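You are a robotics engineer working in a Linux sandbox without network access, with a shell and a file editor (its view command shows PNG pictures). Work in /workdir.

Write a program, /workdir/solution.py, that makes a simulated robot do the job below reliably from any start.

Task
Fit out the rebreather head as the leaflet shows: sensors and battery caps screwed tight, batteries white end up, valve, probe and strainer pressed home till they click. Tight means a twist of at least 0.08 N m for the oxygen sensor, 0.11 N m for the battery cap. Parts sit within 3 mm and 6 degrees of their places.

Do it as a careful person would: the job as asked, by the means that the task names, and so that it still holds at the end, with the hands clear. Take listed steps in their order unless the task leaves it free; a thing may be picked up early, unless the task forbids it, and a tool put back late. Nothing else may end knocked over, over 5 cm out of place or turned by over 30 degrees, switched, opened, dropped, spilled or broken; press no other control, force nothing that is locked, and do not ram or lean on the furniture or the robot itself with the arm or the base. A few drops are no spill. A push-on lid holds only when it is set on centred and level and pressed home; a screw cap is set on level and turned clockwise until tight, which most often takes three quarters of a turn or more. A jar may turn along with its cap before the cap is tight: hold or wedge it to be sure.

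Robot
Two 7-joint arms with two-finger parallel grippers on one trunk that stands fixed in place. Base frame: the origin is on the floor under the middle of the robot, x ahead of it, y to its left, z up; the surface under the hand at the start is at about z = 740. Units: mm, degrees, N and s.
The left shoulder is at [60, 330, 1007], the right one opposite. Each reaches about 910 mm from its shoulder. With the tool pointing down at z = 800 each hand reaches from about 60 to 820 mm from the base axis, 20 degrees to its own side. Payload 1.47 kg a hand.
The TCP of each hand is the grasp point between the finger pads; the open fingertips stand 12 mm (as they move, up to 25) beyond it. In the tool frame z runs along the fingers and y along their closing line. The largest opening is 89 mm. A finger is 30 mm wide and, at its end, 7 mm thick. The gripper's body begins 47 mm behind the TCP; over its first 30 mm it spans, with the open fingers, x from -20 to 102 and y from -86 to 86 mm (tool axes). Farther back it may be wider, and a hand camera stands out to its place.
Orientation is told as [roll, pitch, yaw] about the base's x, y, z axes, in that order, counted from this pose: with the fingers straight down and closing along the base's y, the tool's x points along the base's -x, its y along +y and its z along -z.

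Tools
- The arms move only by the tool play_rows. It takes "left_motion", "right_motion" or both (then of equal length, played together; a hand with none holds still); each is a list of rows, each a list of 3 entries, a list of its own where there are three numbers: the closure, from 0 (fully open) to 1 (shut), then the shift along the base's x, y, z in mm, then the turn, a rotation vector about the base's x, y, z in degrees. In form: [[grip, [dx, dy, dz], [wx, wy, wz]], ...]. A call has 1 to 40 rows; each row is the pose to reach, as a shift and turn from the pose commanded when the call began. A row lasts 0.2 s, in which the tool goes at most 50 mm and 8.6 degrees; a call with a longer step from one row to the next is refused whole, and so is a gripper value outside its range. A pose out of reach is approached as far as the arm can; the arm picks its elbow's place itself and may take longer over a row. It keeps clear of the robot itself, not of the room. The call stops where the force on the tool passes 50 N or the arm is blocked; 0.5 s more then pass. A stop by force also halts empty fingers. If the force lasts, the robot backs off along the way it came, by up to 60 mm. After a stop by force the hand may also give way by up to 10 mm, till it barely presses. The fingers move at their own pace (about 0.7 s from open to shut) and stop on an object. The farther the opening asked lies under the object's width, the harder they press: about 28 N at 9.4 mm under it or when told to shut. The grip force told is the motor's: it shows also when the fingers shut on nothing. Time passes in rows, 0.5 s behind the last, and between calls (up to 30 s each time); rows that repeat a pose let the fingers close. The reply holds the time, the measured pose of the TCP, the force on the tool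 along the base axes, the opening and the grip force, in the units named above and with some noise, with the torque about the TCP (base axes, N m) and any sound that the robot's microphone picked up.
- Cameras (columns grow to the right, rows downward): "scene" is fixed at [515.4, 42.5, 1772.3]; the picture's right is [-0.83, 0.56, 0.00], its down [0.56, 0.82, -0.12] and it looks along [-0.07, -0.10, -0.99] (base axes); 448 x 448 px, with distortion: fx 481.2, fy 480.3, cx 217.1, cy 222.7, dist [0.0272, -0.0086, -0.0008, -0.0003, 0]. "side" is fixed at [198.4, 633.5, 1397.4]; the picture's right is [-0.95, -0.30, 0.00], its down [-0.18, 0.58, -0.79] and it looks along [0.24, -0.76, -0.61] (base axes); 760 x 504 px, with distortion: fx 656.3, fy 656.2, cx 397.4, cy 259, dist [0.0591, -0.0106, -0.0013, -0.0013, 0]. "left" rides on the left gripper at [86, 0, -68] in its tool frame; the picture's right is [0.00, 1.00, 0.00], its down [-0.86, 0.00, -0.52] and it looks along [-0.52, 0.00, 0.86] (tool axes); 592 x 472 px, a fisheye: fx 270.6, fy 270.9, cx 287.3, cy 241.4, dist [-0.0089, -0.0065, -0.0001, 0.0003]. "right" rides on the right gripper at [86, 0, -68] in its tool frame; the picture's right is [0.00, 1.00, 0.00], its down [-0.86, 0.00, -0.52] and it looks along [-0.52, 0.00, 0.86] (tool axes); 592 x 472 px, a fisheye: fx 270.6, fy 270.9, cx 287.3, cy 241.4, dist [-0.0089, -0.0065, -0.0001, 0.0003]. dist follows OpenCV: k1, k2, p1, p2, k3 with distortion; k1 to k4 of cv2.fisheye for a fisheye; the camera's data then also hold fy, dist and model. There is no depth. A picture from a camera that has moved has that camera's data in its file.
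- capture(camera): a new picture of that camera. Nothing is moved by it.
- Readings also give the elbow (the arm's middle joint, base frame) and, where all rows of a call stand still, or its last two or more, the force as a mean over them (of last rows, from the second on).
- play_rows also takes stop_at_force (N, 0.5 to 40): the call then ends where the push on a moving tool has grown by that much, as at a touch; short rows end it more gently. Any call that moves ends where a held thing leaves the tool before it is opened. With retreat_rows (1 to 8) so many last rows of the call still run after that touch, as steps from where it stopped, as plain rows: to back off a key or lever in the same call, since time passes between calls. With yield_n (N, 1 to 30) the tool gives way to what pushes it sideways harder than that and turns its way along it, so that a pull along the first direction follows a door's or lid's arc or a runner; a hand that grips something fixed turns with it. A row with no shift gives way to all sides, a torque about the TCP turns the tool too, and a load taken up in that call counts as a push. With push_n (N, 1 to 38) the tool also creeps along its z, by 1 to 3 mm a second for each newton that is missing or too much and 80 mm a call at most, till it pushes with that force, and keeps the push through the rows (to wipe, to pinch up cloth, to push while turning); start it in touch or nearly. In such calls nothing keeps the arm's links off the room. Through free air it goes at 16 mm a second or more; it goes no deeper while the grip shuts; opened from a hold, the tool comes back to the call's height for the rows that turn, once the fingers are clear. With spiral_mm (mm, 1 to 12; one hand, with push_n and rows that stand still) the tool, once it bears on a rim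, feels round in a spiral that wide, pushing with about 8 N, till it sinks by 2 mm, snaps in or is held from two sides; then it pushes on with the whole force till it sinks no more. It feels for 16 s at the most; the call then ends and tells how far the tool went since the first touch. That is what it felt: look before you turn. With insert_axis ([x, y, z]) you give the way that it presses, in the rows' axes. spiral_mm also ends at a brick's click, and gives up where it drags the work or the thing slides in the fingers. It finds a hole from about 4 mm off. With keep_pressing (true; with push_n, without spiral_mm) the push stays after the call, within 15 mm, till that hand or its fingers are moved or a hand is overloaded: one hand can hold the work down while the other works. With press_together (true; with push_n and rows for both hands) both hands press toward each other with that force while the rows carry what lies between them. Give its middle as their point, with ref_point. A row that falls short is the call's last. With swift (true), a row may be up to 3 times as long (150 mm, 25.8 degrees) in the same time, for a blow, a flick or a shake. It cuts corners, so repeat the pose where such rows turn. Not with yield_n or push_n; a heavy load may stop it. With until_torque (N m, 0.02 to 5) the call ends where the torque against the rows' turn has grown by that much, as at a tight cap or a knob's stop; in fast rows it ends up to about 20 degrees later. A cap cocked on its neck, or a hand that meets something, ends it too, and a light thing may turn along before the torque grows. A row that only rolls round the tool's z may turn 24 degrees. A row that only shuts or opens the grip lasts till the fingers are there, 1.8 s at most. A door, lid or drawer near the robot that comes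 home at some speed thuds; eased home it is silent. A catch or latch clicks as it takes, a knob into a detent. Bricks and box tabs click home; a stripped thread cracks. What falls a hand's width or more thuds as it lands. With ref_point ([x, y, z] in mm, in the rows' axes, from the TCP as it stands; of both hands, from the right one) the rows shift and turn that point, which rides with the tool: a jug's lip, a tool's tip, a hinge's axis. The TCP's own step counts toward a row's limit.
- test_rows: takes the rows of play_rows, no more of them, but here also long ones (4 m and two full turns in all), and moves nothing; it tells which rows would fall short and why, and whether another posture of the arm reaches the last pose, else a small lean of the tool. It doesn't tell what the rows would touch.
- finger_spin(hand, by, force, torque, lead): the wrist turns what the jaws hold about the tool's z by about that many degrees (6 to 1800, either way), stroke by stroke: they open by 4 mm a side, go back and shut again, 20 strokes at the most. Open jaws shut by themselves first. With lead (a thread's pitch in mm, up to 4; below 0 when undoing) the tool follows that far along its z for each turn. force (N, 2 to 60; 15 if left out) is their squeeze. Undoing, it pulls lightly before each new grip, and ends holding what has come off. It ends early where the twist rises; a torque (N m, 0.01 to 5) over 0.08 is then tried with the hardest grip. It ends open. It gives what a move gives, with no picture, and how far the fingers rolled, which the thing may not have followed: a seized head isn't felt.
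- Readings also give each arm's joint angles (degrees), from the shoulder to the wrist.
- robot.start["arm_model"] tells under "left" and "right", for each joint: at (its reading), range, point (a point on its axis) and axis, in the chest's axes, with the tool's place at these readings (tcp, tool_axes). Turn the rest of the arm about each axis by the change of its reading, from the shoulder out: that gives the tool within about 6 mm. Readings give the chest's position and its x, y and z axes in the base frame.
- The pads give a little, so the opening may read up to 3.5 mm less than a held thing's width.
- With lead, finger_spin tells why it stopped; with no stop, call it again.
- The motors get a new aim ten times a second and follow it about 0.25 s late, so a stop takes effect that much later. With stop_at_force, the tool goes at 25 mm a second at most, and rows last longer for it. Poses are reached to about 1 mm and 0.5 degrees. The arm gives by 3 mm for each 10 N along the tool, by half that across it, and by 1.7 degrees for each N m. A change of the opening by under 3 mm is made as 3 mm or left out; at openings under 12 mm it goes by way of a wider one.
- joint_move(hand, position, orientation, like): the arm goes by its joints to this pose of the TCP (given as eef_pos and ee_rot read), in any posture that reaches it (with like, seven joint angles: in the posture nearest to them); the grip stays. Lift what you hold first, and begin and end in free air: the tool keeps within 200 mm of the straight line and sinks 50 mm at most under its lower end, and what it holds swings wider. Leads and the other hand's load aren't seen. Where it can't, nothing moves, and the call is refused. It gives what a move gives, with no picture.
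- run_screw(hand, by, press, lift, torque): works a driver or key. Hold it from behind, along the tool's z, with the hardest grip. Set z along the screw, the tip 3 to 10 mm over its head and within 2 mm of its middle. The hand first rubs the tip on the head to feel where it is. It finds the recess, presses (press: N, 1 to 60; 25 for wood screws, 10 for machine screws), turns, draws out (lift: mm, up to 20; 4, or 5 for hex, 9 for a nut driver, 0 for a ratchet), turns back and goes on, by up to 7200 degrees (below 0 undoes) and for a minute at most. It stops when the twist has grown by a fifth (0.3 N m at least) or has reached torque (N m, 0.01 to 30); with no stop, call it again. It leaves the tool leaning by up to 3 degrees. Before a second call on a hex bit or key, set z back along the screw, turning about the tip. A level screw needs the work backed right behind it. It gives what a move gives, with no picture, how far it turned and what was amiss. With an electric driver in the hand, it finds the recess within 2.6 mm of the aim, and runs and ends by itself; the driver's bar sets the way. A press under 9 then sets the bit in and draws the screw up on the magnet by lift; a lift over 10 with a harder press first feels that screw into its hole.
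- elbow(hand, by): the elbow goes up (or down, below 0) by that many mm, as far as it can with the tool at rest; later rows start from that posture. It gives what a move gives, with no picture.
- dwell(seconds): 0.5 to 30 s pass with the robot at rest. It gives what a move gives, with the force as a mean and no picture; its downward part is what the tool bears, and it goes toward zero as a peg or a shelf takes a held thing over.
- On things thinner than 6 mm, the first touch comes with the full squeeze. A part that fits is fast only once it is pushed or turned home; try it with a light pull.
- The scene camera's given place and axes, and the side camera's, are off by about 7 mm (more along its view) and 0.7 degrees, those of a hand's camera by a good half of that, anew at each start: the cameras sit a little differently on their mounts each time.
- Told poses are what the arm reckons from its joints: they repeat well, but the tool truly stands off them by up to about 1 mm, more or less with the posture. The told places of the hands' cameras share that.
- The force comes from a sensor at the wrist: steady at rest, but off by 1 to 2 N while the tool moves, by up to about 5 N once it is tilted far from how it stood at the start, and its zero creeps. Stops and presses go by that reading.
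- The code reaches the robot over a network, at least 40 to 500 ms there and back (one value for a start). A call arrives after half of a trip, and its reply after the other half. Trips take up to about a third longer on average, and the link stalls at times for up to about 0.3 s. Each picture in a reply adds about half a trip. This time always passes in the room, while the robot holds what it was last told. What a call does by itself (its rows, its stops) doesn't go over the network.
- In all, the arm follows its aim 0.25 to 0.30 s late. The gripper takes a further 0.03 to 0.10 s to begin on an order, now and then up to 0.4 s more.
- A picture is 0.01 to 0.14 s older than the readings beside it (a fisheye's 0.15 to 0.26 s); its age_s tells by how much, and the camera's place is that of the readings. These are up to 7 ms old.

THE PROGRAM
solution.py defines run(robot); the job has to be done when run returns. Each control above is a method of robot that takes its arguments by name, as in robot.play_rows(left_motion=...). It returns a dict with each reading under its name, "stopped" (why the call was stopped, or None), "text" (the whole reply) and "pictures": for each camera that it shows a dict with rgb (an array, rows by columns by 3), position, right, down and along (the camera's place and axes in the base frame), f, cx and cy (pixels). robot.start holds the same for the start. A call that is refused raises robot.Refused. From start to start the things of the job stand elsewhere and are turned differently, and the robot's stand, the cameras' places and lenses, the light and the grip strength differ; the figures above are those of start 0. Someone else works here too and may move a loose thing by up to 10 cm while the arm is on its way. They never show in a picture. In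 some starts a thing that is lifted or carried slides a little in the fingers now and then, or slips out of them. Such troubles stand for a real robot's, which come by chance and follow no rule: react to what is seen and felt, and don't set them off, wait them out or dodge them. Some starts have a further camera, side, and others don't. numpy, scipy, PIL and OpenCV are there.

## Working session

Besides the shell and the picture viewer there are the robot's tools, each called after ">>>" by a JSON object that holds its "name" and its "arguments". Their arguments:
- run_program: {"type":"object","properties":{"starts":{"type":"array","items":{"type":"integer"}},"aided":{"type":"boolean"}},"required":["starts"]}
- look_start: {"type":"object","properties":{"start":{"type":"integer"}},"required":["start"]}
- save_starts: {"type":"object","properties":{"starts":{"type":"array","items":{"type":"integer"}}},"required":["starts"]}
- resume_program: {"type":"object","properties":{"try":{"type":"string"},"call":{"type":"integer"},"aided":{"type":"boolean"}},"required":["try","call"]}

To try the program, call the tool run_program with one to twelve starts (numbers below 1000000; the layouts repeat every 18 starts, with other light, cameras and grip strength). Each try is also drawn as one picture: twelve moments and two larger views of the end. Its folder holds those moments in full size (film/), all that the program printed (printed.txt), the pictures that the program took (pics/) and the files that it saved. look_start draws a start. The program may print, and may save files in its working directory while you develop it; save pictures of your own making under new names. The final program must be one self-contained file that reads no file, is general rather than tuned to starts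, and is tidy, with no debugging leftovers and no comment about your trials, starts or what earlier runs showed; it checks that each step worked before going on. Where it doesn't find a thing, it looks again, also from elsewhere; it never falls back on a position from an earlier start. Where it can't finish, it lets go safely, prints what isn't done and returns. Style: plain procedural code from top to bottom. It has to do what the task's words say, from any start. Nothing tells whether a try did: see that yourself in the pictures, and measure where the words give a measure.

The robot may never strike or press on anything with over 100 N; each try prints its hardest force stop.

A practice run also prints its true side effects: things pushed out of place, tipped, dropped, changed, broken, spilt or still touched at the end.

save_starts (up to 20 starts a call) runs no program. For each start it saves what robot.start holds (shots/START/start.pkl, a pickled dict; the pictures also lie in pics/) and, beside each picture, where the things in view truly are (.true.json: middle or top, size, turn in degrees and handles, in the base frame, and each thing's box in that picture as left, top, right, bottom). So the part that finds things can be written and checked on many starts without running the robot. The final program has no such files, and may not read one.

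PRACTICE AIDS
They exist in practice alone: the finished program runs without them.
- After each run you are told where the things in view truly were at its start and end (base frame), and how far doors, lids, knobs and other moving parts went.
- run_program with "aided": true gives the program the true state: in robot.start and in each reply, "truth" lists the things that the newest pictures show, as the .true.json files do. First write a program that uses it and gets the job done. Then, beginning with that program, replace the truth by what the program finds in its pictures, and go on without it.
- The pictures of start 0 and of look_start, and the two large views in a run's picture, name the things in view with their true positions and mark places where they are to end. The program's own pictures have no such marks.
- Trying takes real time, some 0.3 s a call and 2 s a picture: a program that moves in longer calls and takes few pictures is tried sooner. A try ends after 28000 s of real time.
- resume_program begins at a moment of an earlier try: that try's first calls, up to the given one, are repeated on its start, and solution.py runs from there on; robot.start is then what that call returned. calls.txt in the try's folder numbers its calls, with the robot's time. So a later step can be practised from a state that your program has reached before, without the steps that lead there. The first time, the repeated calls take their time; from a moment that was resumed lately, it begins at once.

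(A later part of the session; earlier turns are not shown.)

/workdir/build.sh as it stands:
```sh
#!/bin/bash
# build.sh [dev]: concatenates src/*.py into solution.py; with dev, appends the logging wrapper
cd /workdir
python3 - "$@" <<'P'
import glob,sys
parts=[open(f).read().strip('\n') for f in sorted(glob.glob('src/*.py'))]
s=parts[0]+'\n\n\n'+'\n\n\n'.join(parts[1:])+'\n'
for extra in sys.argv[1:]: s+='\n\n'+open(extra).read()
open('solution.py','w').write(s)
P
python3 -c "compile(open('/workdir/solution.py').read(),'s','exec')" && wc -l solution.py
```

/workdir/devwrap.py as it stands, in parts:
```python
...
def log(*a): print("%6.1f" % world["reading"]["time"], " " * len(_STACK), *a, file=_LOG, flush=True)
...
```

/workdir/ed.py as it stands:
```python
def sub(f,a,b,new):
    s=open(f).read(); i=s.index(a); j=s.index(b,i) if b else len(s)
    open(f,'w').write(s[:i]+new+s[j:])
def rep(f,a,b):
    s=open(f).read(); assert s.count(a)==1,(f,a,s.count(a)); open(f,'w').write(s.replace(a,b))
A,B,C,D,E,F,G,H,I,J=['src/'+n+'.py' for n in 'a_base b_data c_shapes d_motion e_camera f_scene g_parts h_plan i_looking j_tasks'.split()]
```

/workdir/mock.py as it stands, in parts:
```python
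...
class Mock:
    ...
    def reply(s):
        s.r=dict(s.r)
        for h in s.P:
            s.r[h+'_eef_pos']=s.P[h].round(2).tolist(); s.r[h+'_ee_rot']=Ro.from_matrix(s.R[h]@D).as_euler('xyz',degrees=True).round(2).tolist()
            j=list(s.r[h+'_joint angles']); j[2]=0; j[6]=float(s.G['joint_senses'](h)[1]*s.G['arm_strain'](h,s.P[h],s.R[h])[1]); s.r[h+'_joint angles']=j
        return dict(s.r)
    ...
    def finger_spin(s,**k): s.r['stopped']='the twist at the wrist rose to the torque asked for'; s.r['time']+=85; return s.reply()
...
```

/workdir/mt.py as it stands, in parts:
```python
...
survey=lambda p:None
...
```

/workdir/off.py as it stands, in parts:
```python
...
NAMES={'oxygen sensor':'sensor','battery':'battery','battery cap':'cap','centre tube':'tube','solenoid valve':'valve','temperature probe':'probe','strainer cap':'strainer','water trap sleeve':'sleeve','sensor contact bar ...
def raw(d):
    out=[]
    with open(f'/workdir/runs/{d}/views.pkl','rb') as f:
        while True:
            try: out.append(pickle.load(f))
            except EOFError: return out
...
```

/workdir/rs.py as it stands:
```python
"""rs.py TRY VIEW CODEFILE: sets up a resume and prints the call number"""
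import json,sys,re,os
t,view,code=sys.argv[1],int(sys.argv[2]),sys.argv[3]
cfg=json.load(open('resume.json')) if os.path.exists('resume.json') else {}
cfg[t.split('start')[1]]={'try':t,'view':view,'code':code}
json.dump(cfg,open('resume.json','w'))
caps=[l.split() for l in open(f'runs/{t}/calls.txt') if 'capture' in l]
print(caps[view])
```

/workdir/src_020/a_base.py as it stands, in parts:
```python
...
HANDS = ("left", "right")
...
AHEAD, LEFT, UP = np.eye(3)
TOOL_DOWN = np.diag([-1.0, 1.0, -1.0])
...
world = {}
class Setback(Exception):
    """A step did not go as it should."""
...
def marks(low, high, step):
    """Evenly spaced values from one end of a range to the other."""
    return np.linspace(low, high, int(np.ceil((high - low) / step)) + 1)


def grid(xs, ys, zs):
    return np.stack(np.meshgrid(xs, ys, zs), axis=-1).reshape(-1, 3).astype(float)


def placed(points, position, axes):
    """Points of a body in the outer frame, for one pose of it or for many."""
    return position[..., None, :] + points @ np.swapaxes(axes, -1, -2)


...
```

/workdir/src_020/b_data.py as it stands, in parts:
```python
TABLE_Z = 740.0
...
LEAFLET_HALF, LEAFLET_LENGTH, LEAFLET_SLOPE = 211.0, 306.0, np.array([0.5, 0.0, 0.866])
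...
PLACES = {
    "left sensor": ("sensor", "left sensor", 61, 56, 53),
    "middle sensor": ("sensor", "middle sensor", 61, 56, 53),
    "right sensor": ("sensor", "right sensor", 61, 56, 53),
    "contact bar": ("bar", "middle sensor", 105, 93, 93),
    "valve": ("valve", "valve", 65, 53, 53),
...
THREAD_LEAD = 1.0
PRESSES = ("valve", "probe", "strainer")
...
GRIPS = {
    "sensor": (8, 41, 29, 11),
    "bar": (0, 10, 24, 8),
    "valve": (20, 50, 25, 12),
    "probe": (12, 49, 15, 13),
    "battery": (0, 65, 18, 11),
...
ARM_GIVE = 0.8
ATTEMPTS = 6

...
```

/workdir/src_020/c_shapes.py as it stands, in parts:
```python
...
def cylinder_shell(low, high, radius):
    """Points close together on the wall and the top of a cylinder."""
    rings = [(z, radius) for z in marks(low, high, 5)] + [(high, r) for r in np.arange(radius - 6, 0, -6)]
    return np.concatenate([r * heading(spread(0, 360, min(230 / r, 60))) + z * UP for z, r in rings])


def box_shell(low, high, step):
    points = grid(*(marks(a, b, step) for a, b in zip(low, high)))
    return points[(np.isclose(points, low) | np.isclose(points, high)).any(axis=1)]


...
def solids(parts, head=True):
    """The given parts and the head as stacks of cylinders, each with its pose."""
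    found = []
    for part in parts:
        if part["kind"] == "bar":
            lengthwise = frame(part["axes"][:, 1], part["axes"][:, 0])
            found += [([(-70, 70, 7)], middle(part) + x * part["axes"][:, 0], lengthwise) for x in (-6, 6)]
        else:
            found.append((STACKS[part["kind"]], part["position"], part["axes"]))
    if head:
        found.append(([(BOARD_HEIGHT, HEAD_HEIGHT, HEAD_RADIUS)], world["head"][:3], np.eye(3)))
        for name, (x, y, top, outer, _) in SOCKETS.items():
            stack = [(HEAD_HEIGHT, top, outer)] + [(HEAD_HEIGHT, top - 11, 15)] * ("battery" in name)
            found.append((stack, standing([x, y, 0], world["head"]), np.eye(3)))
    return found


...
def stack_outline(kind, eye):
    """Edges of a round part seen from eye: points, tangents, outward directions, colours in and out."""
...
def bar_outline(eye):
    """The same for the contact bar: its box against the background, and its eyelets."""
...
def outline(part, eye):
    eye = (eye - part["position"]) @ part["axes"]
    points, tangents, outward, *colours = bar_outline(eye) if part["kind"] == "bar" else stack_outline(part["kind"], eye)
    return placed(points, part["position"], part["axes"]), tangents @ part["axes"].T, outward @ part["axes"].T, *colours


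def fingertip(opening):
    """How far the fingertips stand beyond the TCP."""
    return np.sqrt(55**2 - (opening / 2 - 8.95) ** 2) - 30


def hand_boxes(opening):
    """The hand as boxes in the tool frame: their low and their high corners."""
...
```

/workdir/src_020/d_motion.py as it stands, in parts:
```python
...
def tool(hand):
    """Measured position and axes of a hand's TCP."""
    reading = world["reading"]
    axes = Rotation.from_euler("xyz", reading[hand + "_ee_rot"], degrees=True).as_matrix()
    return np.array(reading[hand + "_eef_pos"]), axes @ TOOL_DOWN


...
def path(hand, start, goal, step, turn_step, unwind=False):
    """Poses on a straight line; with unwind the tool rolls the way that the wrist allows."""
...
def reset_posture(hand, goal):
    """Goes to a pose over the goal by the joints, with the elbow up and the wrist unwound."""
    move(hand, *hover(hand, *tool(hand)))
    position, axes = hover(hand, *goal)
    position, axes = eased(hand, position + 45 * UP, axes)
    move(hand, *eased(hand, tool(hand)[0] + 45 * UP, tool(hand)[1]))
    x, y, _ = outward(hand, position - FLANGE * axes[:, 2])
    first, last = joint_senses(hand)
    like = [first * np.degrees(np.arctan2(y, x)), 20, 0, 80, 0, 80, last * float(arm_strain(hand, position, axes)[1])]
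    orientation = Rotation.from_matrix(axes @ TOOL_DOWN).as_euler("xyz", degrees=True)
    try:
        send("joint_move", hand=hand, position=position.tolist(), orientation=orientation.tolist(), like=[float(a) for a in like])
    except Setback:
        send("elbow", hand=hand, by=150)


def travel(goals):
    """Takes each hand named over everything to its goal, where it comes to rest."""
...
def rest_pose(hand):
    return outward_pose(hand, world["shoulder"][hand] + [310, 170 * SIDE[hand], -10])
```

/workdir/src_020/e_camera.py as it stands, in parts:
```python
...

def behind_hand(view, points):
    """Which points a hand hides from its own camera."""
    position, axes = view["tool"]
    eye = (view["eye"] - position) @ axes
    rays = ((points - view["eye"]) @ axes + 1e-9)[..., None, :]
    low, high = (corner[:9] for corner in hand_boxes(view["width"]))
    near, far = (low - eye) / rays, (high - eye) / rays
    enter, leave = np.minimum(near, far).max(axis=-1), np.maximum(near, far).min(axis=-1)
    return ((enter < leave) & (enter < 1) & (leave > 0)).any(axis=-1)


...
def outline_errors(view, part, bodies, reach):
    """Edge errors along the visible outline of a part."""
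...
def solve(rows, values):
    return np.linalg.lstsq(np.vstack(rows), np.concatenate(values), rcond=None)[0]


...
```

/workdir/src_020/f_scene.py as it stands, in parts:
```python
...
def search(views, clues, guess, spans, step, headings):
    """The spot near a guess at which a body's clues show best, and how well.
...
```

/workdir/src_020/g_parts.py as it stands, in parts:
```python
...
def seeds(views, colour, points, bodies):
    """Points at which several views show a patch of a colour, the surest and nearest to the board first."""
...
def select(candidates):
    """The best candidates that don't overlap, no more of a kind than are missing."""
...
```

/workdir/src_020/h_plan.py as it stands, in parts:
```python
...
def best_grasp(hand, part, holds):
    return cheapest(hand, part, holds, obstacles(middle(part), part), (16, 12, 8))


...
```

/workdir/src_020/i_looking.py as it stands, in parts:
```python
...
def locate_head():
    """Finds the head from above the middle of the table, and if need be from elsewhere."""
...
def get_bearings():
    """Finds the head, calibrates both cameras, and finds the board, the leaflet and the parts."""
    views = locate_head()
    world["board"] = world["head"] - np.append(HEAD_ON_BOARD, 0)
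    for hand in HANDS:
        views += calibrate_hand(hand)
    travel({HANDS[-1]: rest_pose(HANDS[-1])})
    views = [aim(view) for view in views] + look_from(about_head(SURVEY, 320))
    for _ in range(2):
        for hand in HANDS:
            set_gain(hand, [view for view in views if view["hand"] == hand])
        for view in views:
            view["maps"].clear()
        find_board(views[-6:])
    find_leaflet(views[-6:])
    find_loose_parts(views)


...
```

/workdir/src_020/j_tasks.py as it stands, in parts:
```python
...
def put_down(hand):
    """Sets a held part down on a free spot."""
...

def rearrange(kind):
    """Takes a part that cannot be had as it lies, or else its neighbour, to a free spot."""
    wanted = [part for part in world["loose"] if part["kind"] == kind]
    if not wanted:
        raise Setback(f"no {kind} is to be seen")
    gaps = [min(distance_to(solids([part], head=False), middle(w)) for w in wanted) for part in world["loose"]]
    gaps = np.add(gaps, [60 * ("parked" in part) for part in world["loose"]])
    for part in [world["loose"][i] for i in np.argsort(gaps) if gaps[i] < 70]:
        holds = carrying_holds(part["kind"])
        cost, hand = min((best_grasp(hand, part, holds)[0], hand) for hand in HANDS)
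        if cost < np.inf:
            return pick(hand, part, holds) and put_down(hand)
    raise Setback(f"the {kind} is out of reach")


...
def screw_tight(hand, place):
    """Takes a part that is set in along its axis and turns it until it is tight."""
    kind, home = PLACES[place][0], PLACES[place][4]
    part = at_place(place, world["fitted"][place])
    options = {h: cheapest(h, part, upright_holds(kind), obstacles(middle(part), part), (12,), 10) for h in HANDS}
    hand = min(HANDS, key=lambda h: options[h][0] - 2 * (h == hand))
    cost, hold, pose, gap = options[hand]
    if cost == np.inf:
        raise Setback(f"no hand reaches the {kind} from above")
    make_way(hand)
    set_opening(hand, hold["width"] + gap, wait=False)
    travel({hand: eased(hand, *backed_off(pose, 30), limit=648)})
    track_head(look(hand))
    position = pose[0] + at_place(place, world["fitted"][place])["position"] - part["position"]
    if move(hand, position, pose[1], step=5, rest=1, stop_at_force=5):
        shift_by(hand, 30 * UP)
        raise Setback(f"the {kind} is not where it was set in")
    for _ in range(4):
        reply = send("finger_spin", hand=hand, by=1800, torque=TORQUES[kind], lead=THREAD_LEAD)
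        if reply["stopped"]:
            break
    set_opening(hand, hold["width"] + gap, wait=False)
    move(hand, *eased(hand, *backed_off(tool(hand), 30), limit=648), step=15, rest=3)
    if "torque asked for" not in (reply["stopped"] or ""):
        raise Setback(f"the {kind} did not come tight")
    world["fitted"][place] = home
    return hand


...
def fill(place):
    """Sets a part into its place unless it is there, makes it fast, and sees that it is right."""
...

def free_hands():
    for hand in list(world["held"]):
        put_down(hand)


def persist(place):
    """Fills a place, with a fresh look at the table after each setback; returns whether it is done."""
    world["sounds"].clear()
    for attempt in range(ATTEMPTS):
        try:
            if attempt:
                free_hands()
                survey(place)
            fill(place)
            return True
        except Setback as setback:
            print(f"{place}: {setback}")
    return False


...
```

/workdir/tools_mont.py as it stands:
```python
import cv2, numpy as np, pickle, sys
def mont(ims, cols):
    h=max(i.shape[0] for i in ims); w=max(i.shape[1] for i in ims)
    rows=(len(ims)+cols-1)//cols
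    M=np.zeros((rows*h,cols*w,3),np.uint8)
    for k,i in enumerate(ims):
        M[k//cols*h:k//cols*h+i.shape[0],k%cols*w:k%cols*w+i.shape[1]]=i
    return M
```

View /workdir/v/a.png

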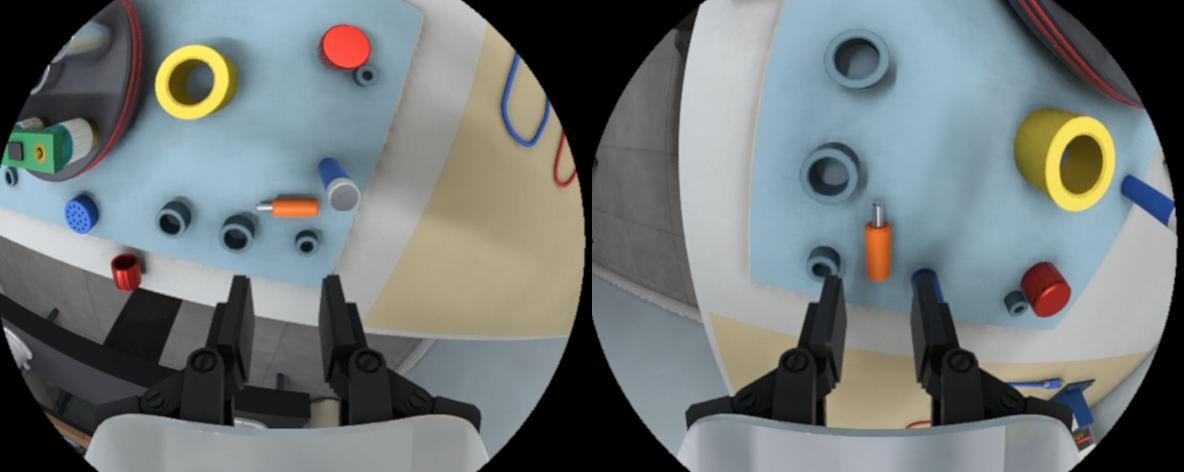

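```bash
cd /workdir && grep -h "finger" runs/020_start161/log.txt | cut -c1-600 | head -6; cat > u51.py <<'P'
exec(open('/workdir/off.py').read())
import re
for d in sorted(glob.glob(sys.argv[1])):
    L=open(d+'/log.txt').read().split('\n'); out=[]; cur=None
    for k,l in enumerate(L):
        if '> screw_tight' in l: cur=[]; out.append(cur)
        if '. finger' in l:
            m=re.search(r'(\d+) degrees',l); z=re.search(r'\} \[[-\d.]+, [-\d.]+, ([-\d.]+)\]',l); z0=re.search(r'\[[-\d.]+, [-\d.]+, ([-\d.]+)\]',L[k-1])
            cur.append((m and int(m[1]),round(float(z[1])-float(z0[1]),1)))
    V=raw(os.path.basename(d)); T=V[-1]['truth']
    print(d[-8:],out,'tilts',[t['tilt'] for t in T if t['name'] in NAMES])
P
python3 u51.py 'runs/020_*'
```

```text
 283.2    . finger r 0 {'by': 1800, 'torque': 0.17, 'lead': 1.0} [638.4, -23.6, 848.8] [0.7, -0.6, 39.5] F [-0.4, 0.0, 0.8] w 42.9 ('J', [42, 45, -22, 75, 18, 63, 159], array([ 583., -168.,   64.]))   ['fingers rolled: 1070.0', 'strokes: 7']
 304.1    . finger r 0 {'by': 1800, 'torque': 0.17, 'lead': 1.0} [638.2, -23.3, 849.0] [-0.4, 0.2, -152.4] F [-0.5, -0.1, 0.5] w 43.5 ('J', [22, 43, 9, 74, -6, 62, 4], array([584.,  -0.,  65.]))  the twist at the wrist rose to the torque asked for ['fingers rolled: 1.0', 'strokes: 2']
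 485.7    . finger r 0 {'by': 1800, 'torque': 0.17, 'lead': 1.0} [638.2, -79.5, 848.0] [0.5, 0.2, 79.4] F [-0.3, -0.1, 0.2] w 43.5 ('J', [37, 40, -18, 82, 13, 61, 116], array([ 563., -124.,   62.]))  the twist at the wrist rose to the torque asked for ['fingers rolled: 1028.0', 'strokes: 8']
 711.6    . finger r 0 {'by': 1800, 'torque': 0.17, 'lead': 1.0} [637.6, -136.3, 847.4] [0.2, 0.4, 69.6] F [-0.5, -0.7, 0.4] w 42.4 ('J', [38, 36, -24, 89, 17, 58, 119], array([ 542., -129.,   60.]))  the twist at the wrist rose to the torque asked for ['fingers rolled: 1038.0', 'strokes: 8']
1171.1    . finger r 0 {'by': 1800, 'torque': 0.22, 'lead': 1.0} [707.9, -25.5, 873.7] [-0.7, -1.3, 39.6] F [0.2, -0.9, 0.1] w 49.6 ('J', [32, 63, -20, 37, 18, 80, 160], array([ 644., -166.,   80.]))   ['fingers rolled: 1070.0', 'strokes: 7']
1193.2    . finger r 0 {'by': 1800, 'torque': 0.22, 'lead': 1.0} [707.6, -26.0, 873.9] [0.0, 1.4, -160.7] F [0.3, -0.7, -0.2] w 49.3 ('J', [24, 62, 2, 38, -2, 79, 6], array([643.,  -6.,  80.]))  the twist at the wrist rose to the torque asked for ['fingers rolled: 16.0', 'strokes: 2']
start145 [[(None, -3.4), (None, 0.3)], [(None, -2.0)], [(None, -2.7), (None, 0.5)], [(None, -1.8), (None, 0.0)], [(None, -3.7), (None, 0.1)]] tilts [0, 0, 0, 0, 0, 0, 0, 0, 0, 0, 0, 0, 0]
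start146 [[(None, -2.2)], [(None, -4.2)], [(None, -4.6)], [(None, -3.6), (None, -0.1)], [(None, -3.6), (None, 0.0)]] tilts [0, 0, 0, 0, 0, 0, 0, 0, 0, 0, 0, 0, 0]
start147 [[(None, -3.5)], [(None, -2.0), (None, 0.2)], [(None, -2.2), (None, 0.0)], [(None, -2.9), (None, 0.0)], [(None, -2.8)]] tilts [0, 0, 0, 0, 0, 0, 0, 0, 0, 0, 0, 0, 0]
start149 [[(None, -2.6), (None, 0.4)], [(None, -1.3), (None, 0.1)], [(None, -1.2)], [(None, -2.2), (None, 0.5)], [(None, -2.5), (None, 0.0)]] tilts [0, 0, 0, 0, 0, 0, 0, 0, 0, 0, 0, 0, 0]
start153 [[(None, -2.8)], [(None, -1.9)], [(None, -1.9)], [(None, -2.2)], [(None, -2.1)]] tilts [0, 0, 0, 0, 0, 0, 0, 0, 0, 0, 0, 0, 0]
start154 [[(None, -2.2), (None, 0.0)], [(None, -1.0)], [(None, -0.6), (None, 0.9)], [(None, -1.0)], [(None, -1.6)]] tilts [0, 0, 0, 0, 0, 0, 0, 0, 0, 0, 0, 0, 0]
start155 [[(None, -2.6), (None, 0.5)], [(None, -2.9)], [(None, -0.6), (None, 0.0)], [(None, -2.1), (None, 0.4)], [(None, -2.3), (None, -0.2)]] tilts [0, 0, 0, 0, 0, 0, 0, 0, 0, 0, 0, 0, 0]
start158 [[(None, -2.5), (None, 0.1)], [(None, -1.7), (None, 0.0)], [(None, -1.9), (None, 0.2)], [(None, -1.7), (None, 0.3)], [(None, -1.9)]] tilts [0, 0, 0, 0, 0, 0, 0, 0, 0, 0, 0, 0, 0]
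start159 [[(None, -1.8)], [(None, -1.8), (None, 0.4)], [(None, -1.5)], [(None, -2.6), (None, 0.1)], [(None, -1.2)]] tilts [0, 0, 0, 0, 0, 0, 0, 0, 0, 0, 0, 0, 0]
start160 [[(None, -1.8), (None, 0.5)], [(None, -2.4)], [(None, -2.8), (None, 0.4)], [(None, -1.6), (None, 0.0)], [(None, -2.2)]] tilts [0, 0, 0, 0, 0, 0, 0, 0, 0, 0, 0, 0, 0]
start161 [[(None, -2.2), (None, 0.2)], [(None, -2.9)], [(None, -3.2)], [(None, -2.8), (None, 0.2)], [(None, -2.0), (None, -0.1)]] tilts [0, 0, 0, 0, 0, 0, 0, 0, 0, 0, 0, 0, 0]
start179 [[(None, -3.5)], [(None, -1.9), (None, -0.1)], [(None, -2.4), (None, 0.4)], [(None, -3.2), (None, -0.2)], [(None, -1.5), (None, -0.1)]] tilts [0, 0, 0, 0, 0, 0, 0, 0, 0, 0, 0, 0, 0]
```

```bash
cd /workdir && sed -i "s/re.search(r'(\\\\d+) degrees',l)/re.search(r'rolled: (\\\\d+)',l)/" u51.py && sed -i "s/cur.append((m and int(m\[1\]),round(float(z\[1\])-float(z0\[1\]),1)))/cur.append(m and int(m[1]))/; s/,'tilts',\[t\['tilt'\] for t in T if t\['name'\] in NAMES\]//" u51.py && python3 u51.py 'runs/02*' && python3 u51.py 'runs/01[678]_*'; tail -12 runs/020_start161/calls.txt | cut -c1-200; ls runs/020_start161
```

```text
start145 [[1060, 10], [1040], [1050, 21], [1060, 10], [1070, 1]]
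start146 [[1039], [1039], [1056], [1080, 1], [1070, 1]]
start147 [[1041], [1060, 11], [1060, 11], [1070, 1], [1041]]
start149 [[1080, 1], [1070, 1], [1039], [1070, 1], [1070, 1]]
start153 [[1030], [1041], [1041], [1030], [1040]]
start154 [[1060, 10], [1038], [1080, 1], [1028], [1028]]
start155 [[1070, 2], [1040], [1080, 1], [1070, 2], [1070, 1]]
start158 [[1050, 21], [1060, 11], [1060, 11], [1090, 1], [1050]]
start159 [[1030], [1050, 21], [1041], [1050, 21], [1030]]
start160 [[1080, 1], [1041], [1080, 1], [1080, 1], [1041]]
start161 [[1070, 1], [1028], [1038], [1070, 16], [1080, 1]]
start179 [[1029], [1080, 1], [1080, 1], [1050, 11], [1070, 10]]
_start21 [[1039], [1060, 17], [1060, 11]]
_start22 [[1029], [1029], [1080, 2], [1080, 1], [1070, 10]]
_start23 [[1050, 38], [1039], [1090, 21], [1070, 1], [1070, 1]]
_start24 [[1040], [1039], [1050], [1070, 1], [1060, 10]]
_start26 [[1038], [1038], [1038], [1070, 1], [1028]]
_start28 [[1029], [1060, 11], [1080, 1], [1030], [1029]]
_start30 [[1070, 1], [1070, 1], [1080, 1], [1060, 31], [1070, 1]]
_start33 [[1080, 1], [1050, 20], [1039], [1070, 1], [1080, 1]]
_start34 [[1060, 11], [1030], [1080, 2], [1080, 1], [1041]]
start144 [[1041], [1042], [1050, 21], [1060, 37], [1070, 1]]
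_start19 [[1060, 10], [1038], [1028], [1050, 9], [1070, 16]]
_start25 [[1070, 2], [1070, 1], [1070, 2], [1060, 11], [1070, 1]]
_start27 [[1028], [1038], [1038]]
_start32 [[1060, 10], [1060, 10], [1060, 62], [1060, 10], [1060, 10]]
_start35 [[1029], [1080, 1], [1029]]
_start37 [[1029], [1039], [1029], [1060, 10], [1070, 1]]
_start39 [[1040], [1060, 11], [1060, 10], [1060, 10], [1040]]
_start43 [[1070, 1], [1070, 1], [1070, 1], [1050, 30], [1070, 1]]
_start45 [[1080, 10], [1039], [1038]]
_start50 [[1060, 11], [1060, 11], [1060, 11], [1041], [1070, 1]]
_start53 []
_start56 [[1040], [1040], [1060, 10], [1070, 10], [1070, 1]]
_start57 [[1040], [1060, 11], [1060, 11]]
_start58 [[1040, 20], [1080, 0], [1080, 1], [1080, 1], [1080, 1]]
_start59 [[1030], [1070, 2], [1040], [1070, 1], [1070, 1]]
_start60 [[1040], [1040], [1050], [1070, 1], [1070, 1]]
_start62 [[1060, 10], [1039], [1090, 40], [1070, 1], [1080, 1]]
_start63 [[1030], [1041], [1041], [1070, 2], [1030]]
_start64 [[1060, 10], [1038], [1080, 1], [1056], [1028]]
_start65 [[1070, 2], [1040], [1060, 11], [1060, 11], [1070, 2]]
_start67 [[1080, 1], [1038], [1039], [1080, 1], [1028]]
_start70 [[1028], [1038], [1038], [1080, 1], [1038]]
_start71 [[1030], [1080, 1], [1030], [1031]]
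491 1459.0 s play_rows
492 1461.4 s play_rows
493 1462.7 s play_rows
494 1464.0 s play_rows
495 1465.3 s play_rows
496 1466.7 s play_rows
497 1468.2 s play_rows
498 1469.3 s play_rows
499 1471.3 s play_rows
500 1471.4 s capture
501 1474.0 s play_rows
502 1477.8 s play_rows
calls.txt
film
film.png
log.txt
pics
printed.txt
solution.py
views.pkl
```

View /workdir/runs/020_start161/film.png

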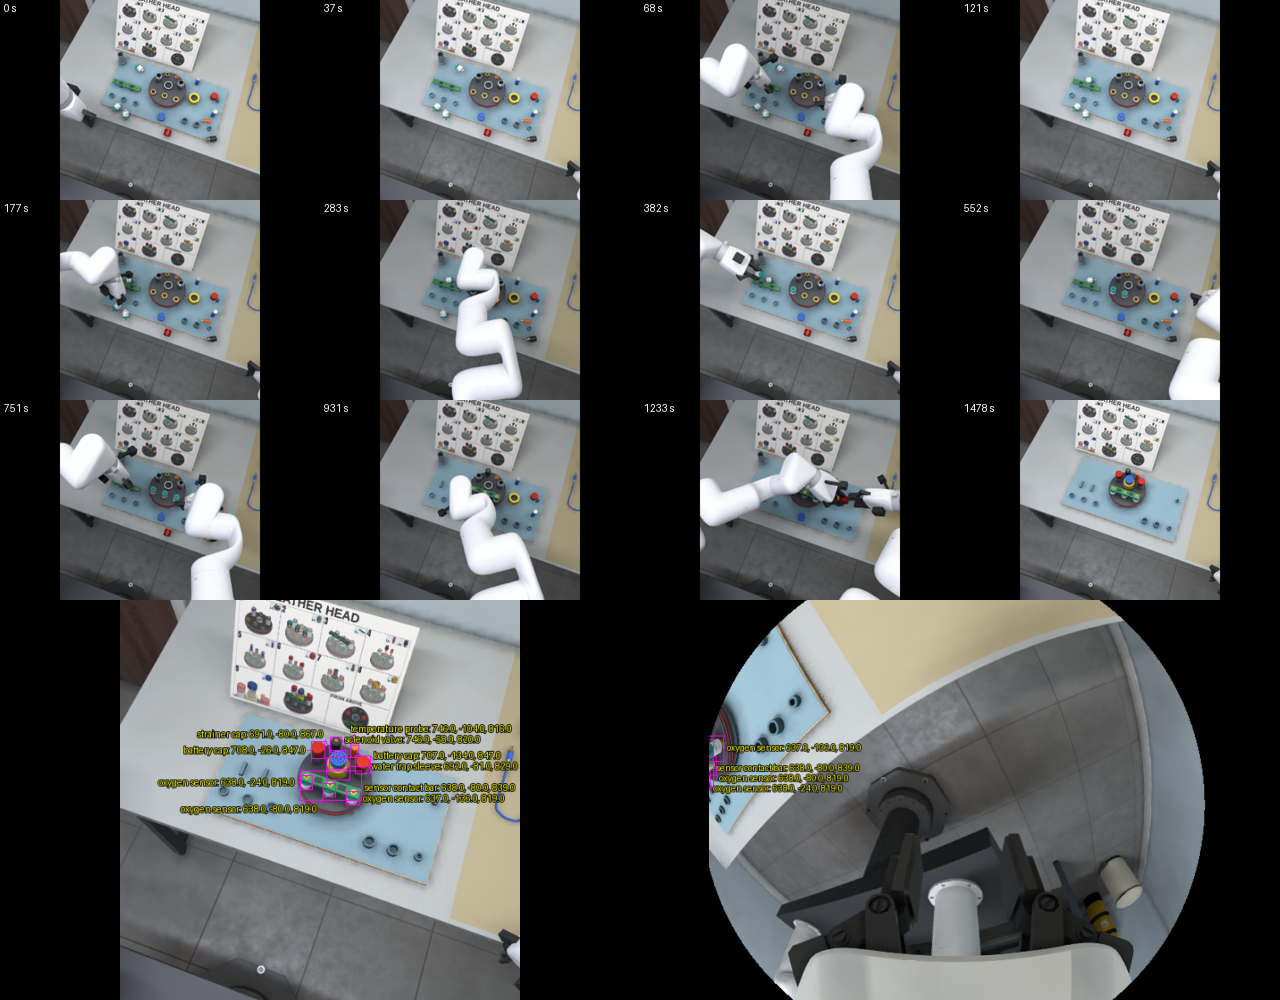

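```bash
cd /workdir && ./build.sh && python3 -m pyflakes solution.py 2>&1 | head; python3 -m black --version 2>&1 | head -1; awk 'length>120{print FILENAME":"FNR": "$0}' src/*.py; python3 - <<'P'
import re,ast
s=open('solution.py').read(); t=ast.parse(s)
names=[n.name for n in t.body if isinstance(n,(ast.FunctionDef,ast.ClassDef))]+[x.id for n in t.body if isinstance(n,ast.Assign) for tg in n.targets for x in ast.walk(tg) if isinstance(x,ast.Name)]
print('unused',[n for n in names if len(re.findall(r'\b'+n+r'\b',s))<2]); print(len(names))
P
```

```text
2011 solution.py
python3.13: No module named pyflakes
python3.13: No module named black
src/c_shapes.py:193:     points, tangents, outward, *colours = bar_outline(eye) if part["kind"] == "bar" else stack_outline(part["kind"], eye)
src/c_shapes.py:239:     sheet = grid([0], marks(-LEAFLET_HALF, LEAFLET_HALF, 10), [0]) + marks(0, LEAFLET_LENGTH, 10)[:, None, None] * LEAFLET_SLOPE
src/d_motion.py:217:         send("joint_move", hand=hand, position=position.tolist(), orientation=orientation.tolist(), like=[float(a) for a in like])
src/f_scene.py:56:     """Finds where the head is and how it is turned, from above it; a camera may show it nearer or farther than it is."""
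src/f_scene.py:136:         pieces += [outline_errors(view, part, solids(parts[:i] + parts[i + 1 :]) + held, reach) for i, part in enumerate(parts)]
src/f_scene.py:140:         world["head"] = head + solve([rows, np.diag(1 / leeway)], [errors * weight, [0, 0, TABLE_Z - head[2], 0] / leeway])
src/g_parts.py:113:     shapes = [placed(box_shell(low, high, 50), *view["tool"]) for low, high in list(zip(*hand_boxes(view["width"])))[:9]]
src/g_parts.py:114:     shapes += [placed(cylinder_shell(*section[:3]), position, axes) for stack, position, axes in bodies for section in stack]
src/g_parts.py:201:         for seed in seeds(views, colour, points, solids(others, head=not on_head)) if len(select(found)) < count else ():
src/h_plan.py:30:             cost = abs(level - (low + top) / 2) / 10 + abs(pitch - 90) / 40 + max(7 - bite, 0) / 2 + (deepest - over) / 20
src/h_plan.py:116:     tips = np.array([[(x, y * (h["width"] / 2 + 10), fingertip(h["width"])) for x in (-15, 15) for y in (-1, 1)] for h in holds])
src/h_plan.py:154:             options += [(best_grasp(giver, part, given)[0] + taken["cost"] + 3, part, giver, given, taken) for part in parts]
src/i_looking.py:184:     """Corrects the hold on an upright part. One view shows how it has slid along its axis and tipped between the pads."""
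src/j_tasks.py:213:     pushers = [dict(p, width=0, position=p["position"] + (fingertip(0) - fingertip(p["width"]) + 8) * UP) for p in pushers]
unused ['run']
221
```

```bash
cd /workdir && python3 - <<'P'
from ed import *
rep(C,'''    points, tangents, outward, *colours = bar_outline(eye) if part["kind"] == "bar" else stack_outline(part["kind"], eye)
    return placed(points, part["position"], part["axes"]), tangents @ part["axes"].T, outward @ part["axes"].T, *colours
''','''    points, tangents, outward, *colours = bar_outline(eye) if kind == "bar" else stack_outline(kind, eye)
    return placed(points, position, axes), tangents @ axes.T, outward @ axes.T, *colours
''')
rep(C,'''    eye = (eye - part["position"]) @ part["axes"]
''','''    kind, position, axes = part["kind"], part["position"], part["axes"]
    eye = (eye - position) @ axes
''')
rep(C,'''    sheet = grid([0], marks(-LEAFLET_HALF, LEAFLET_HALF, 10), [0]) + marks(0, LEAFLET_LENGTH, 10)[:, None, None] * LEAFLET_SLOPE
''','''    """Points on the leaflet and on the sides of its stand."""
    foot = grid([0], marks(-LEAFLET_HALF, LEAFLET_HALF, 10), [0])
    sheet = foot + marks(0, LEAFLET_LENGTH, 10)[:, None, None] * LEAFLET_SLOPE
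''')
rep(D,'''    orientation = Rotation.from_matrix(axes @ TOOL_DOWN).as_euler("xyz", degrees=True)
''','''    orientation = Rotation.from_matrix(axes @ TOOL_DOWN).as_euler("xyz", degrees=True).tolist()
''')
rep(D,'orientation=orientation.tolist(), like=[float(a) for a in like])','orientation=orientation, like=list(map(float, like)))')
rep(F,'''Finds where the head is and how it is turned, from above it; a camera may show it nearer or farther than it is.''','''Finds the head's spot from above it; an uncalibrated camera may show it nearer or farther than it is.''')
rep(F,'''        pieces += [outline_errors(view, part, solids(parts[:i] + parts[i + 1 :]) + held, reach) for i, part in enumerate(parts)]
''','''        for i, part in enumerate(parts):
            pieces.append(outline_errors(view, part, solids(parts[:i] + parts[i + 1 :]) + held, reach))
''')
rep(F,'''        world["head"] = head + solve([rows, np.diag(1 / leeway)], [errors * weight, [0, 0, TABLE_Z - head[2], 0] / leeway])
''','''        off_table = np.array([0, 0, head[2] - TABLE_Z, 0])
        world["head"] = head + solve([rows, np.diag(1 / leeway)], [errors * weight, -off_table / leeway])
''')
rep(G,'''    shapes = [placed(box_shell(low, high, 50), *view["tool"]) for low, high in list(zip(*hand_boxes(view["width"])))[:9]]
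    shapes += [placed(cylinder_shell(*section[:3]), position, axes) for stack, position, axes in bodies for section in stack]
''','''    shapes = [placed(box_shell(low, high, 50), *view["tool"]) for low, high in zip(*boxes_in_view(view))]
    for stack, position, axes in bodies:
        shapes += [placed(cylinder_shell(*section[:3]), position, axes) for section in stack]
''')
rep(E,'''def behind_hand(view, points):''','''def boxes_in_view(view):
    """The boxes of a hand that its own camera sees: the fingers and the palm."""
    return [corners[:9] for corners in hand_boxes(view["width"])]


def behind_hand(view, points):''')
rep(E,'''    low, high = (corner[:9] for corner in hand_boxes(view["width"]))
''','''    low, high = boxes_in_view(view)
''')
rep(G,'''        for seed in seeds(views, colour, points, solids(others, head=not on_head)) if len(select(found)) < count else ():
''','''        if len(select(found)) >= count:
            break
        for seed in seeds(views, colour, points, solids(others, head=not on_head)):
''')
rep(H,'''            cost = abs(level - (low + top) / 2) / 10 + abs(pitch - 90) / 40 + max(7 - bite, 0) / 2 + (deepest - over) / 20
''','''            cost = abs(level - (low + top) / 2) / 10 + abs(pitch - 90) / 40
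            cost = cost + max(7 - bite, 0) / 2 + (deepest - over) / 20
''')
rep(H,'''    tips = np.array([[(x, y * (h["width"] / 2 + 10), fingertip(h["width"])) for x in (-15, 15) for y in (-1, 1)] for h in holds])
    tips = positions[:, None] + tips @ np.swapaxes(axes, 1, 2)
''','''    corners = np.array([(15, hold["width"] / 2 + 10, fingertip(hold["width"])) for hold in holds])
    tips = placed(corners[:, None] * grid((-1, 1), (-1, 1), [1]), positions, axes)
''')
rep(H,'''            options += [(best_grasp(giver, part, given)[0] + taken["cost"] + 3, part, giver, given, taken) for part in parts]
''','''            for part in parts:
                options.append((best_grasp(giver, part, given)[0] + taken["cost"] + 3, part, giver, given, taken))
''')
rep(I,'''Corrects the hold on an upright part. One view shows how it has slid along its axis and tipped between the pads.''','''Corrects the hold on an upright part: a view shows how it has slid along its axis and tipped in the pads.''')
rep(J,'''    pushers = [dict(p, width=0, position=p["position"] + (fingertip(0) - fingertip(p["width"]) + 8) * UP) for p in pushers]
''','''    beyond = fingertip(0) - fingertip(GRIPS[kind][2]) + 8
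    pushers = [dict(pusher, width=0, position=pusher["position"] + beyond * UP) for pusher in pushers]
''')
rep(J,'''lead=THREAD_LEAD)
        if reply["stopped"]:''','''lead=THREAD_LEAD)
        world["turned"][place] += abs(reply["fingers rolled"])
        if reply["stopped"]:''')
rep(J,'''        raise Setback(f"the {kind} did not come tight")
''','''        raise Setback(f"the {kind} did not come tight")
    if world["turned"][place] < 180 * (seat - home) / THREAD_LEAD:
        raise Setback(f"the {kind} jammed before it was half way down its thread")
''')
rep(J,'''    kind, home = PLACES[place][0], PLACES[place][4]
''','''    kind, _, _, seat, home = PLACES[place]
''')
sub(J,'def persist(place):',None,'''def refill(place):
    """The same after a setback, with a fresh look at the table."""
    free_hands()
    survey(place)
    fill(place)


def clear_away():
    free_hands()
    for hand in HANDS:
        travel({hand: rest_pose(hand)})


def succeeds(tries, step, *arguments):
    """Tries a step up to so many times; returns whether it got through without a setback."""
    for _ in range(tries):
        try:
            step(*arguments)
            return True
        except Setback as setback:
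            print(*arguments, f"- {setback}")
    return False


def begin(robot):
    start = robot.start
    world.update(robot=robot, reading=start, sounds=[], loose=[], failed=[], fitted={}, held={})
    world.update(grip={}, commanded={}, shoulder={}, mount={}, gain={}, turned=dict.fromkeys(PLACES, 0))
    for hand in HANDS:
        picture, (position, axes) = start["pictures"][hand], tool(hand)
        camera = np.column_stack([picture[name] for name in ("right", "down", "along")])
        world["mount"][hand] = (picture["position"] - position) @ axes, axes.T @ camera
        world["shoulder"][hand] = np.add(start["chest position"], start["arm_model"][hand]["point"][0])
        world["grip"][hand] = 0.0


def run(robot):
    begin(robot)
    to_do = list(PLACES)
    has_bearings = succeeds(2, get_bearings)
    while has_bearings and to_do:
        place = to_do[0]
        world["sounds"].clear()
        if not (succeeds(1, fill, place) or succeeds(RETRIES, refill, place)):
            break
        to_do.pop(0)
        if "pop" in world["sounds"]:
            to_do[:0] = [pressed for pressed in PRESSES if pressed in world["fitted"] and pressed != place]
    succeeds(3, clear_away)
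    print("Not done: " + ", ".join(to_do) if to_do else "The head is fitted out.")
''')
rep(J,'''def free_hands():
    for hand in list(world["held"]):
        put_down(hand)


''','')
rep(J,'''def rearrange(kind):''','''def free_hands():
    for hand in list(world["held"]):
        put_down(hand)


def rearrange(kind):''')
rep(J,'''            print(*arguments, f"- {setback}")''','''            print(*arguments, f"({setback})")''')
rep(B,'ATTEMPTS = 6','RETRIES = 7')
rep(I,'''    views = locate_head()
    world["board"]''','''    world["calibration"] = {hand: np.zeros(6) for hand in HANDS}
    views = locate_head()
    world["board"]''')
P
awk 'length>120{print FILENAME":"FNR": "$0}' src/*.py; grep -n "persist\|ATTEMPTS\|finger_spin\|calibration" mt.py mock.py resume.py rs.py | cut -c1-220; cat resume.py | head -30
```

```text
mock.py:33:    def finger_spin(s,**k): s.r['stopped']='the twist at the wrist rose to the torque asked for'; s.r['time']+=85; return s.reply()
def _resume():
    """restores the world of the last look before the moment of resuming"""
    import json
    cfg = json.load(open("/workdir/resume.json"))[str(_START)]
    V = []
    with open(f"/workdir/runs/{cfg['try']}/views.pkl", "rb") as f:
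        while True:
            try: v = pickle.load(f); v.pop("png"); V.append(v)
            except EOFError: break
    return V[cfg["view"]], cfg
def dev_run(robot):
    v, cfg = _resume()
    world.update(v["world"]); world.update(robot=robot, reading=robot.start)
    if "arm_model" not in robot.start: robot.start["arm_model"] = pickle.load(open("/workdir/shots/0/start.pkl", "rb"))["arm_model"]
    for k, x in cfg.get("extra", {}).items(): world.setdefault(k, x)
    send("dwell", seconds=0.5)
    globals()["robot"] = robot
    exec(open("/workdir/" + cfg["code"]).read(), globals())
```

```bash
cd /workdir && sed -i "s/s.r\['time'\]+=85; return s.reply()/s.r['time']+=85; return dict(s.reply(),**{'fingers rolled':1040.})/" mock.py && cat > solution.py <<'P'
def run(robot):
    r = robot.finger_spin(hand="left", by=30, torque=0.17, lead=1.0)
    print([k for k in r if "eef" not in k], r.get("fingers rolled"))
P
echo ok
```

```text
ok
```

>>> {"name": "run_program", "arguments": {"starts": [0], "aided": true}}

```text
start 0: the program ran to its end; ended at 3 s after 1 calls; force stops 0; side effects: none; picture: runs/021_start0/film.png
truly, at the start (base frame, mm): sensor contact bar middle [490.0, 165.0, 769.0], turned -90.0 degrees; battery middle [468.0, -179.0, 783.0], turned 85.0 degrees; battery middle [368.0, -49.0, 783.0], turned 29.0 degrees; centre tube middle [539.0, 209.0, 791.0], turned -173.0 degrees; water trap sleeve middle [562.0, 106.0, 769.0], turned 156.0 degrees; oxygen sensor middle [412.0, -73.0, 766.0], turned 74.0 degrees; oxygen sensor middle [630.0, 127.0, 766.0], turned 125.0 degrees; oxygen sensor middle [374.0, 206.0, 765.0], turned 92.0 degrees; battery cap middle [543.0, -176.0, 765.0], turned -81.0 degrees; battery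 cap middle [383.0, -145.0, 765.0], turned -54.0 degrees; solenoid valve middle [519.0, -232.0, 764.0], turned -31.0 degrees; temperature probe middle [556.0, -224.0, 759.0], turned -19.0 degrees; strainer cap middle [615.0, -298.0, 759.0], turned 79.0 degrees; rebreather head middle [530.0, -30.0, 797.0], turned -90.0 degrees; rebreather job board middle [505.0, -30.0, 754.0], turned -90.0 degrees; rebreather head leaflet middle [776.0, -103.0, 873.0], turned -87.0 degrees
truly, at the end (base frame, mm): sensor contact bar middle [490.0, 165.0, 769.0], turned -90.0 degrees; battery middle [468.0, -179.0, 783.0], turned 85.0 degrees; battery middle [368.0, -49.0, 783.0], turned 29.0 degrees; centre tube middle [539.0, 209.0, 791.0], turned -173.0 degrees; water trap sleeve middle [562.0, 106.0, 769.0], turned 156.0 degrees; oxygen sensor middle [412.0, -73.0, 766.0], turned 74.0 degrees; oxygen sensor middle [630.0, 127.0, 766.0], turned 125.0 degrees; oxygen sensor middle [374.0, 206.0, 765.0], turned 92.0 degrees; battery cap middle [543.0, -176.0, 765.0], turned -81.0 degrees; battery cap middle [383.0, -145.0, 765.0], turned -54.0 degrees; solenoid valve middle [519.0, -232.0, 764.0], turned -31.0 degrees; temperature probe middle [556.0, -224.0, 759.0], turned -19.0 degrees; strainer cap middle [615.0, -298.0, 759.0], turned 79.0 degrees; rebreather head middle [530.0, -30.0, 797.0], turned -90.0 degrees; rebreather job board middle [505.0, -30.0, 754.0], turned -90.0 degrees; rebreather head leaflet middle [776.0, -103.0, 873.0], turned -87.0 degrees
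['stopped', 'text', 'time', 'left_ee_rot', 'left_contact_force', 'left_mean force', 'left_ft_torque', 'left_gripper_width', 'left_finger_force', 'left_joint angles', 'left_elbow', 'right_ee_rot', 'right_contact_force', 'right_mean force', 'right_ft_torque', 'right_gripper_width', 'right_finger_force', 'right_joint angles', 'right_elbow', 'chest position', 'chest axes', 'fingers rolled', 'strokes', 'truth', 'pictures'] 0.0
```

```bash
cd /workdir && sed -i 's/abs(reply\["fingers rolled"\])/abs(reply.get("fingers rolled", 0))/' src/j_tasks.py && cat mt.py | cut -c1-200 | head -50
```

```text
"""mock test of the whole flow with stub vision and collision checks"""
import os; os.environ['OMP_NUM_THREADS']=os.environ['OPENBLAS_NUM_THREADS']='1'
exec(open('/workdir/off.py').read())
from mock import Mock
from multiprocessing import Pool
import traceback,io,contextlib
W=pickle.load(open('worlds.pkl','rb')); W.update(pickle.load(open('rworlds.pkl','rb')))
G=globals()
for n in (0,1,2,3,4,5,6,7,8,11,12,13):
    w=W[200+n]=pickle.loads(pickle.dumps(W[n])); w['skip']=6
    w['loose']=[end_for_end(p) if p['kind'] in('cap','strainer','battery','tube') and p['axes'][2,2]>.98 else p for p in w['loose'] if p['kind'] not in('sensor','bar','valve','probe')]
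    w['fitted']={p:PLACES[p][4] for p in list(PLACES)[:6]}
    w=W[300+n]=pickle.loads(pickle.dumps(W[n])); world.clear(); world.update(w); w['skip']=11; L=[]
    for p in w['loose']:
        if p['kind'] in('sleeve','strainer'):
            ax=frame(heading(n*47.),UP); q=dict(p,axes=ax,position=middle(p)-ax[:,2]*height(p['kind'])/2); s=shell(q); q['position']=q['position']-UP*(s[:,2]-ground(s)).min(); L.append(q)
    w['loose']=L; w['fitted']={p:PLACES[p][4] for p in list(PLACES)[:11]}

look=lambda hand:None
track_head=lambda v:None
follow_side_hold=lambda h,v:None
follow_top_hold=lambda v:None
fit=lambda p,*a,**k:dict(p,edges=1,colour=1)
rough_poses=lambda *a:[]
best_fit=lambda *a:None
clear_views=lambda v,p:v
wrong_way_round=lambda *a:False
seen_in_place=lambda *a:True
clicked=lambda:True
survey=lambda p:None
ST={}
def stack(): return [f.name for f in traceback.extract_stack() if f.filename.startswith('/workdir/src')]
_close=close_on
def close_on(hand,hold,pose):
    ST['closing']=(hand,hold['width']); _close(hand,hold,pose); ST['closing']=None
_set_in=set_in
def set_in(hand,place):
    ST['place']=place; _set_in(hand,place); ST['place']=None
def wrap(n):
    f=G[n]
    def g(*a):
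        print(n,[x for x in a if isinstance(x,str)],end='; '); return f(*a)
    G[n]=g
for n in('rearrange','put_down','reset_posture'): wrap(n)
def hook(s,h,k):
    w=s.r[h+'_gripper_width']
    if h in world['held']: w=max(w,world['held'][h]['width'])
    if ST.get('closing') and ST['closing'][0]==h: w=max(w,ST['closing'][1])
    s.r[h+'_gripper_width']=w
    stop=False
```

```bash
cd /workdir && tail -22 mt.py | cut -c1-220
```

```text
    st=arm_strain(h,s.P[h],s.R[h])
    if st[0]>651 or abs(st[1])>170 or st[2]<20: ST['msgs'].setdefault(('reach',h,tuple(stack()[2:-2])),np.round(st).tolist())
    if (k.get('swift') or not k.get('stop_at_force')) and not k.get('push_n'):
        pts=obstacles(s.P[h],radius=260)
        c=clearance(pts,[(s.P[h],s.R[h])],w) if w>5 else 15
        if c<(4 if k.get('swift') else 1) and 'close_on' not in stack(): ST['msgs'].setdefault(('near',h,tuple(stack()[2:-2])),(round(c,1),s.P[h].round().tolist()))
        o=other(h); c=clearance(placed(hand_shell(round(s.r[o+'_gripper_width'])),s.P[o],s.R[o]),[(s.P[h],s.R[h])],w)
        if c<(14 if k.get('swift') else 1): ST['msgs'].setdefault(('hands',h,tuple(stack()[2:-2])),(round(c,1),s.P[h].round().tolist()))
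    return stop
def one(n):
    out=io.StringIO(); ST.clear(); ST['msgs']={}; t=time.time()
    with contextlib.redirect_stdout(out):
        r=Mock(n if n<100 else n%9); r.G=G; r.hook=hook; world.clear(); world.update(pickle.loads(pickle.dumps(W[n]))); world['robot']=r; world['commanded']={}; world['reading']=r.reply()
        try:
            for place in list(PLACES)[world.get('skip',0):]:
                try: fill(place)
                except Setback as e: print('SETBACK',place,e,end='; '); world['held'].clear(); world['fitted'][place]=PLACES[place][4]
            for hand in HANDS: travel({hand:rest_pose(hand)})
        except Exception: print(traceback.format_exc()[-700:])
    return '%d sim %.0f cpu %.0f: %s\n'%(n,r.r['time'],time.time()-t,out.getvalue())+''.join('     %s %s\n'%kv for kv in ST['msgs'].items())
with Pool(2) as P:
    for x in P.imap(one,eval(sys.argv[1])): print(x,end='',flush=True)
```

```bash
cd /workdir && sed -i "s/world\['robot'\]=r; world\['commanded'\]={};/world['robot']=r; world['commanded']={}; world['turned']=dict.fromkeys(PLACES,0);/" mt.py && timeout 500 python3 mt.py "[3,201]" 2>&1 | tail -8; timeout 200 python3 u30.py 'runs/020_start16*'; ./build.sh; cat > u52.py <<'P'
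import ast,builtins,sys
s=open('/workdir/solution.py').read(); t=ast.parse(s)
top={n.name for n in t.body if isinstance(n,(ast.FunctionDef,ast.ClassDef))}|{x.id for n in t.body if isinstance(n,ast.Assign) for tg in n.targets for x in ast.walk(tg) if isinstance(x,ast.Name)}|{a.asname or a.name for n in t.body if isinstance(n,(ast.Import,ast.ImportFrom)) for a in n.names}
for f in t.body:
    if isinstance(f,ast.FunctionDef):
        st={x.id for x in ast.walk(f) if isinstance(x,ast.Name) and isinstance(x.ctx,ast.Store)}|{x.arg for x in ast.walk(f) if isinstance(x,ast.arg)}|{x.name for x in ast.walk(f) if isinstance(x,(ast.FunctionDef,ast.ExceptHandler)) and x is not f}
        ld={x.id for x in ast.walk(f) if isinstance(x,ast.Name) and isinstance(x.ctx,ast.Load)}
        u=ld-st-top-set(dir(builtins)); un=st-ld-{'_'}; sh=st&top
        if u or un or sh: print(f.name,'undefined',u or '','unused',un or '','shadows',sh or '')
P
python3 u52.py
```

```text
3 sim 1034 cpu 48: rearrange ['valve']; put_down ['left']; rearrange ['probe']; put_down ['right']; 
     ('reach', 'right', ('pick', 'make_way', 'travel')) [433.0, 177.0, 77.0]
201 sim 495 cpu 23: 
     ('reach', 'right', ('pick', 'inspect', 'look_around', 'travel')) [433.0, 177.0, 77.0]
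     ('reach', 'left', ('hand_over', 'travel')) [466.0, 88.0, 17.0]
020_start160 #0 n=13 22s first-missing [] still [] bad []
020_start160 #27 n=12 16s first-missing [] still [] bad []
020_start161 #0 n=13 22s first-missing [] still [] bad []
020_start161 #19 n=13 14s first-missing [] still [] bad []
020_start161 #35 n=12 16s first-missing [] still [] bad [('cap', (2.7), 89, 0, (1.39))]
2039 solution.py
stack_outline undefined  unused  shadows {'outward'}
outline undefined  unused  shadows {'outward'}
press undefined  unused  shadows {'aim'}
reset_posture undefined  unused {None} shadows 
edge_errors undefined  unused  shadows {'outward'}
brightening undefined  unused {'lines'} shadows 
outline_errors undefined  unused  shadows {'outward'}
finger_outline undefined  unused  shadows {'outward'}
board_edges undefined  unused  shadows {'outward'}
find_leaflet undefined  unused  shadows {'outward'}
camera_shift undefined  unused  shadows {'outward'}
survey undefined  unused {None} shadows 
```

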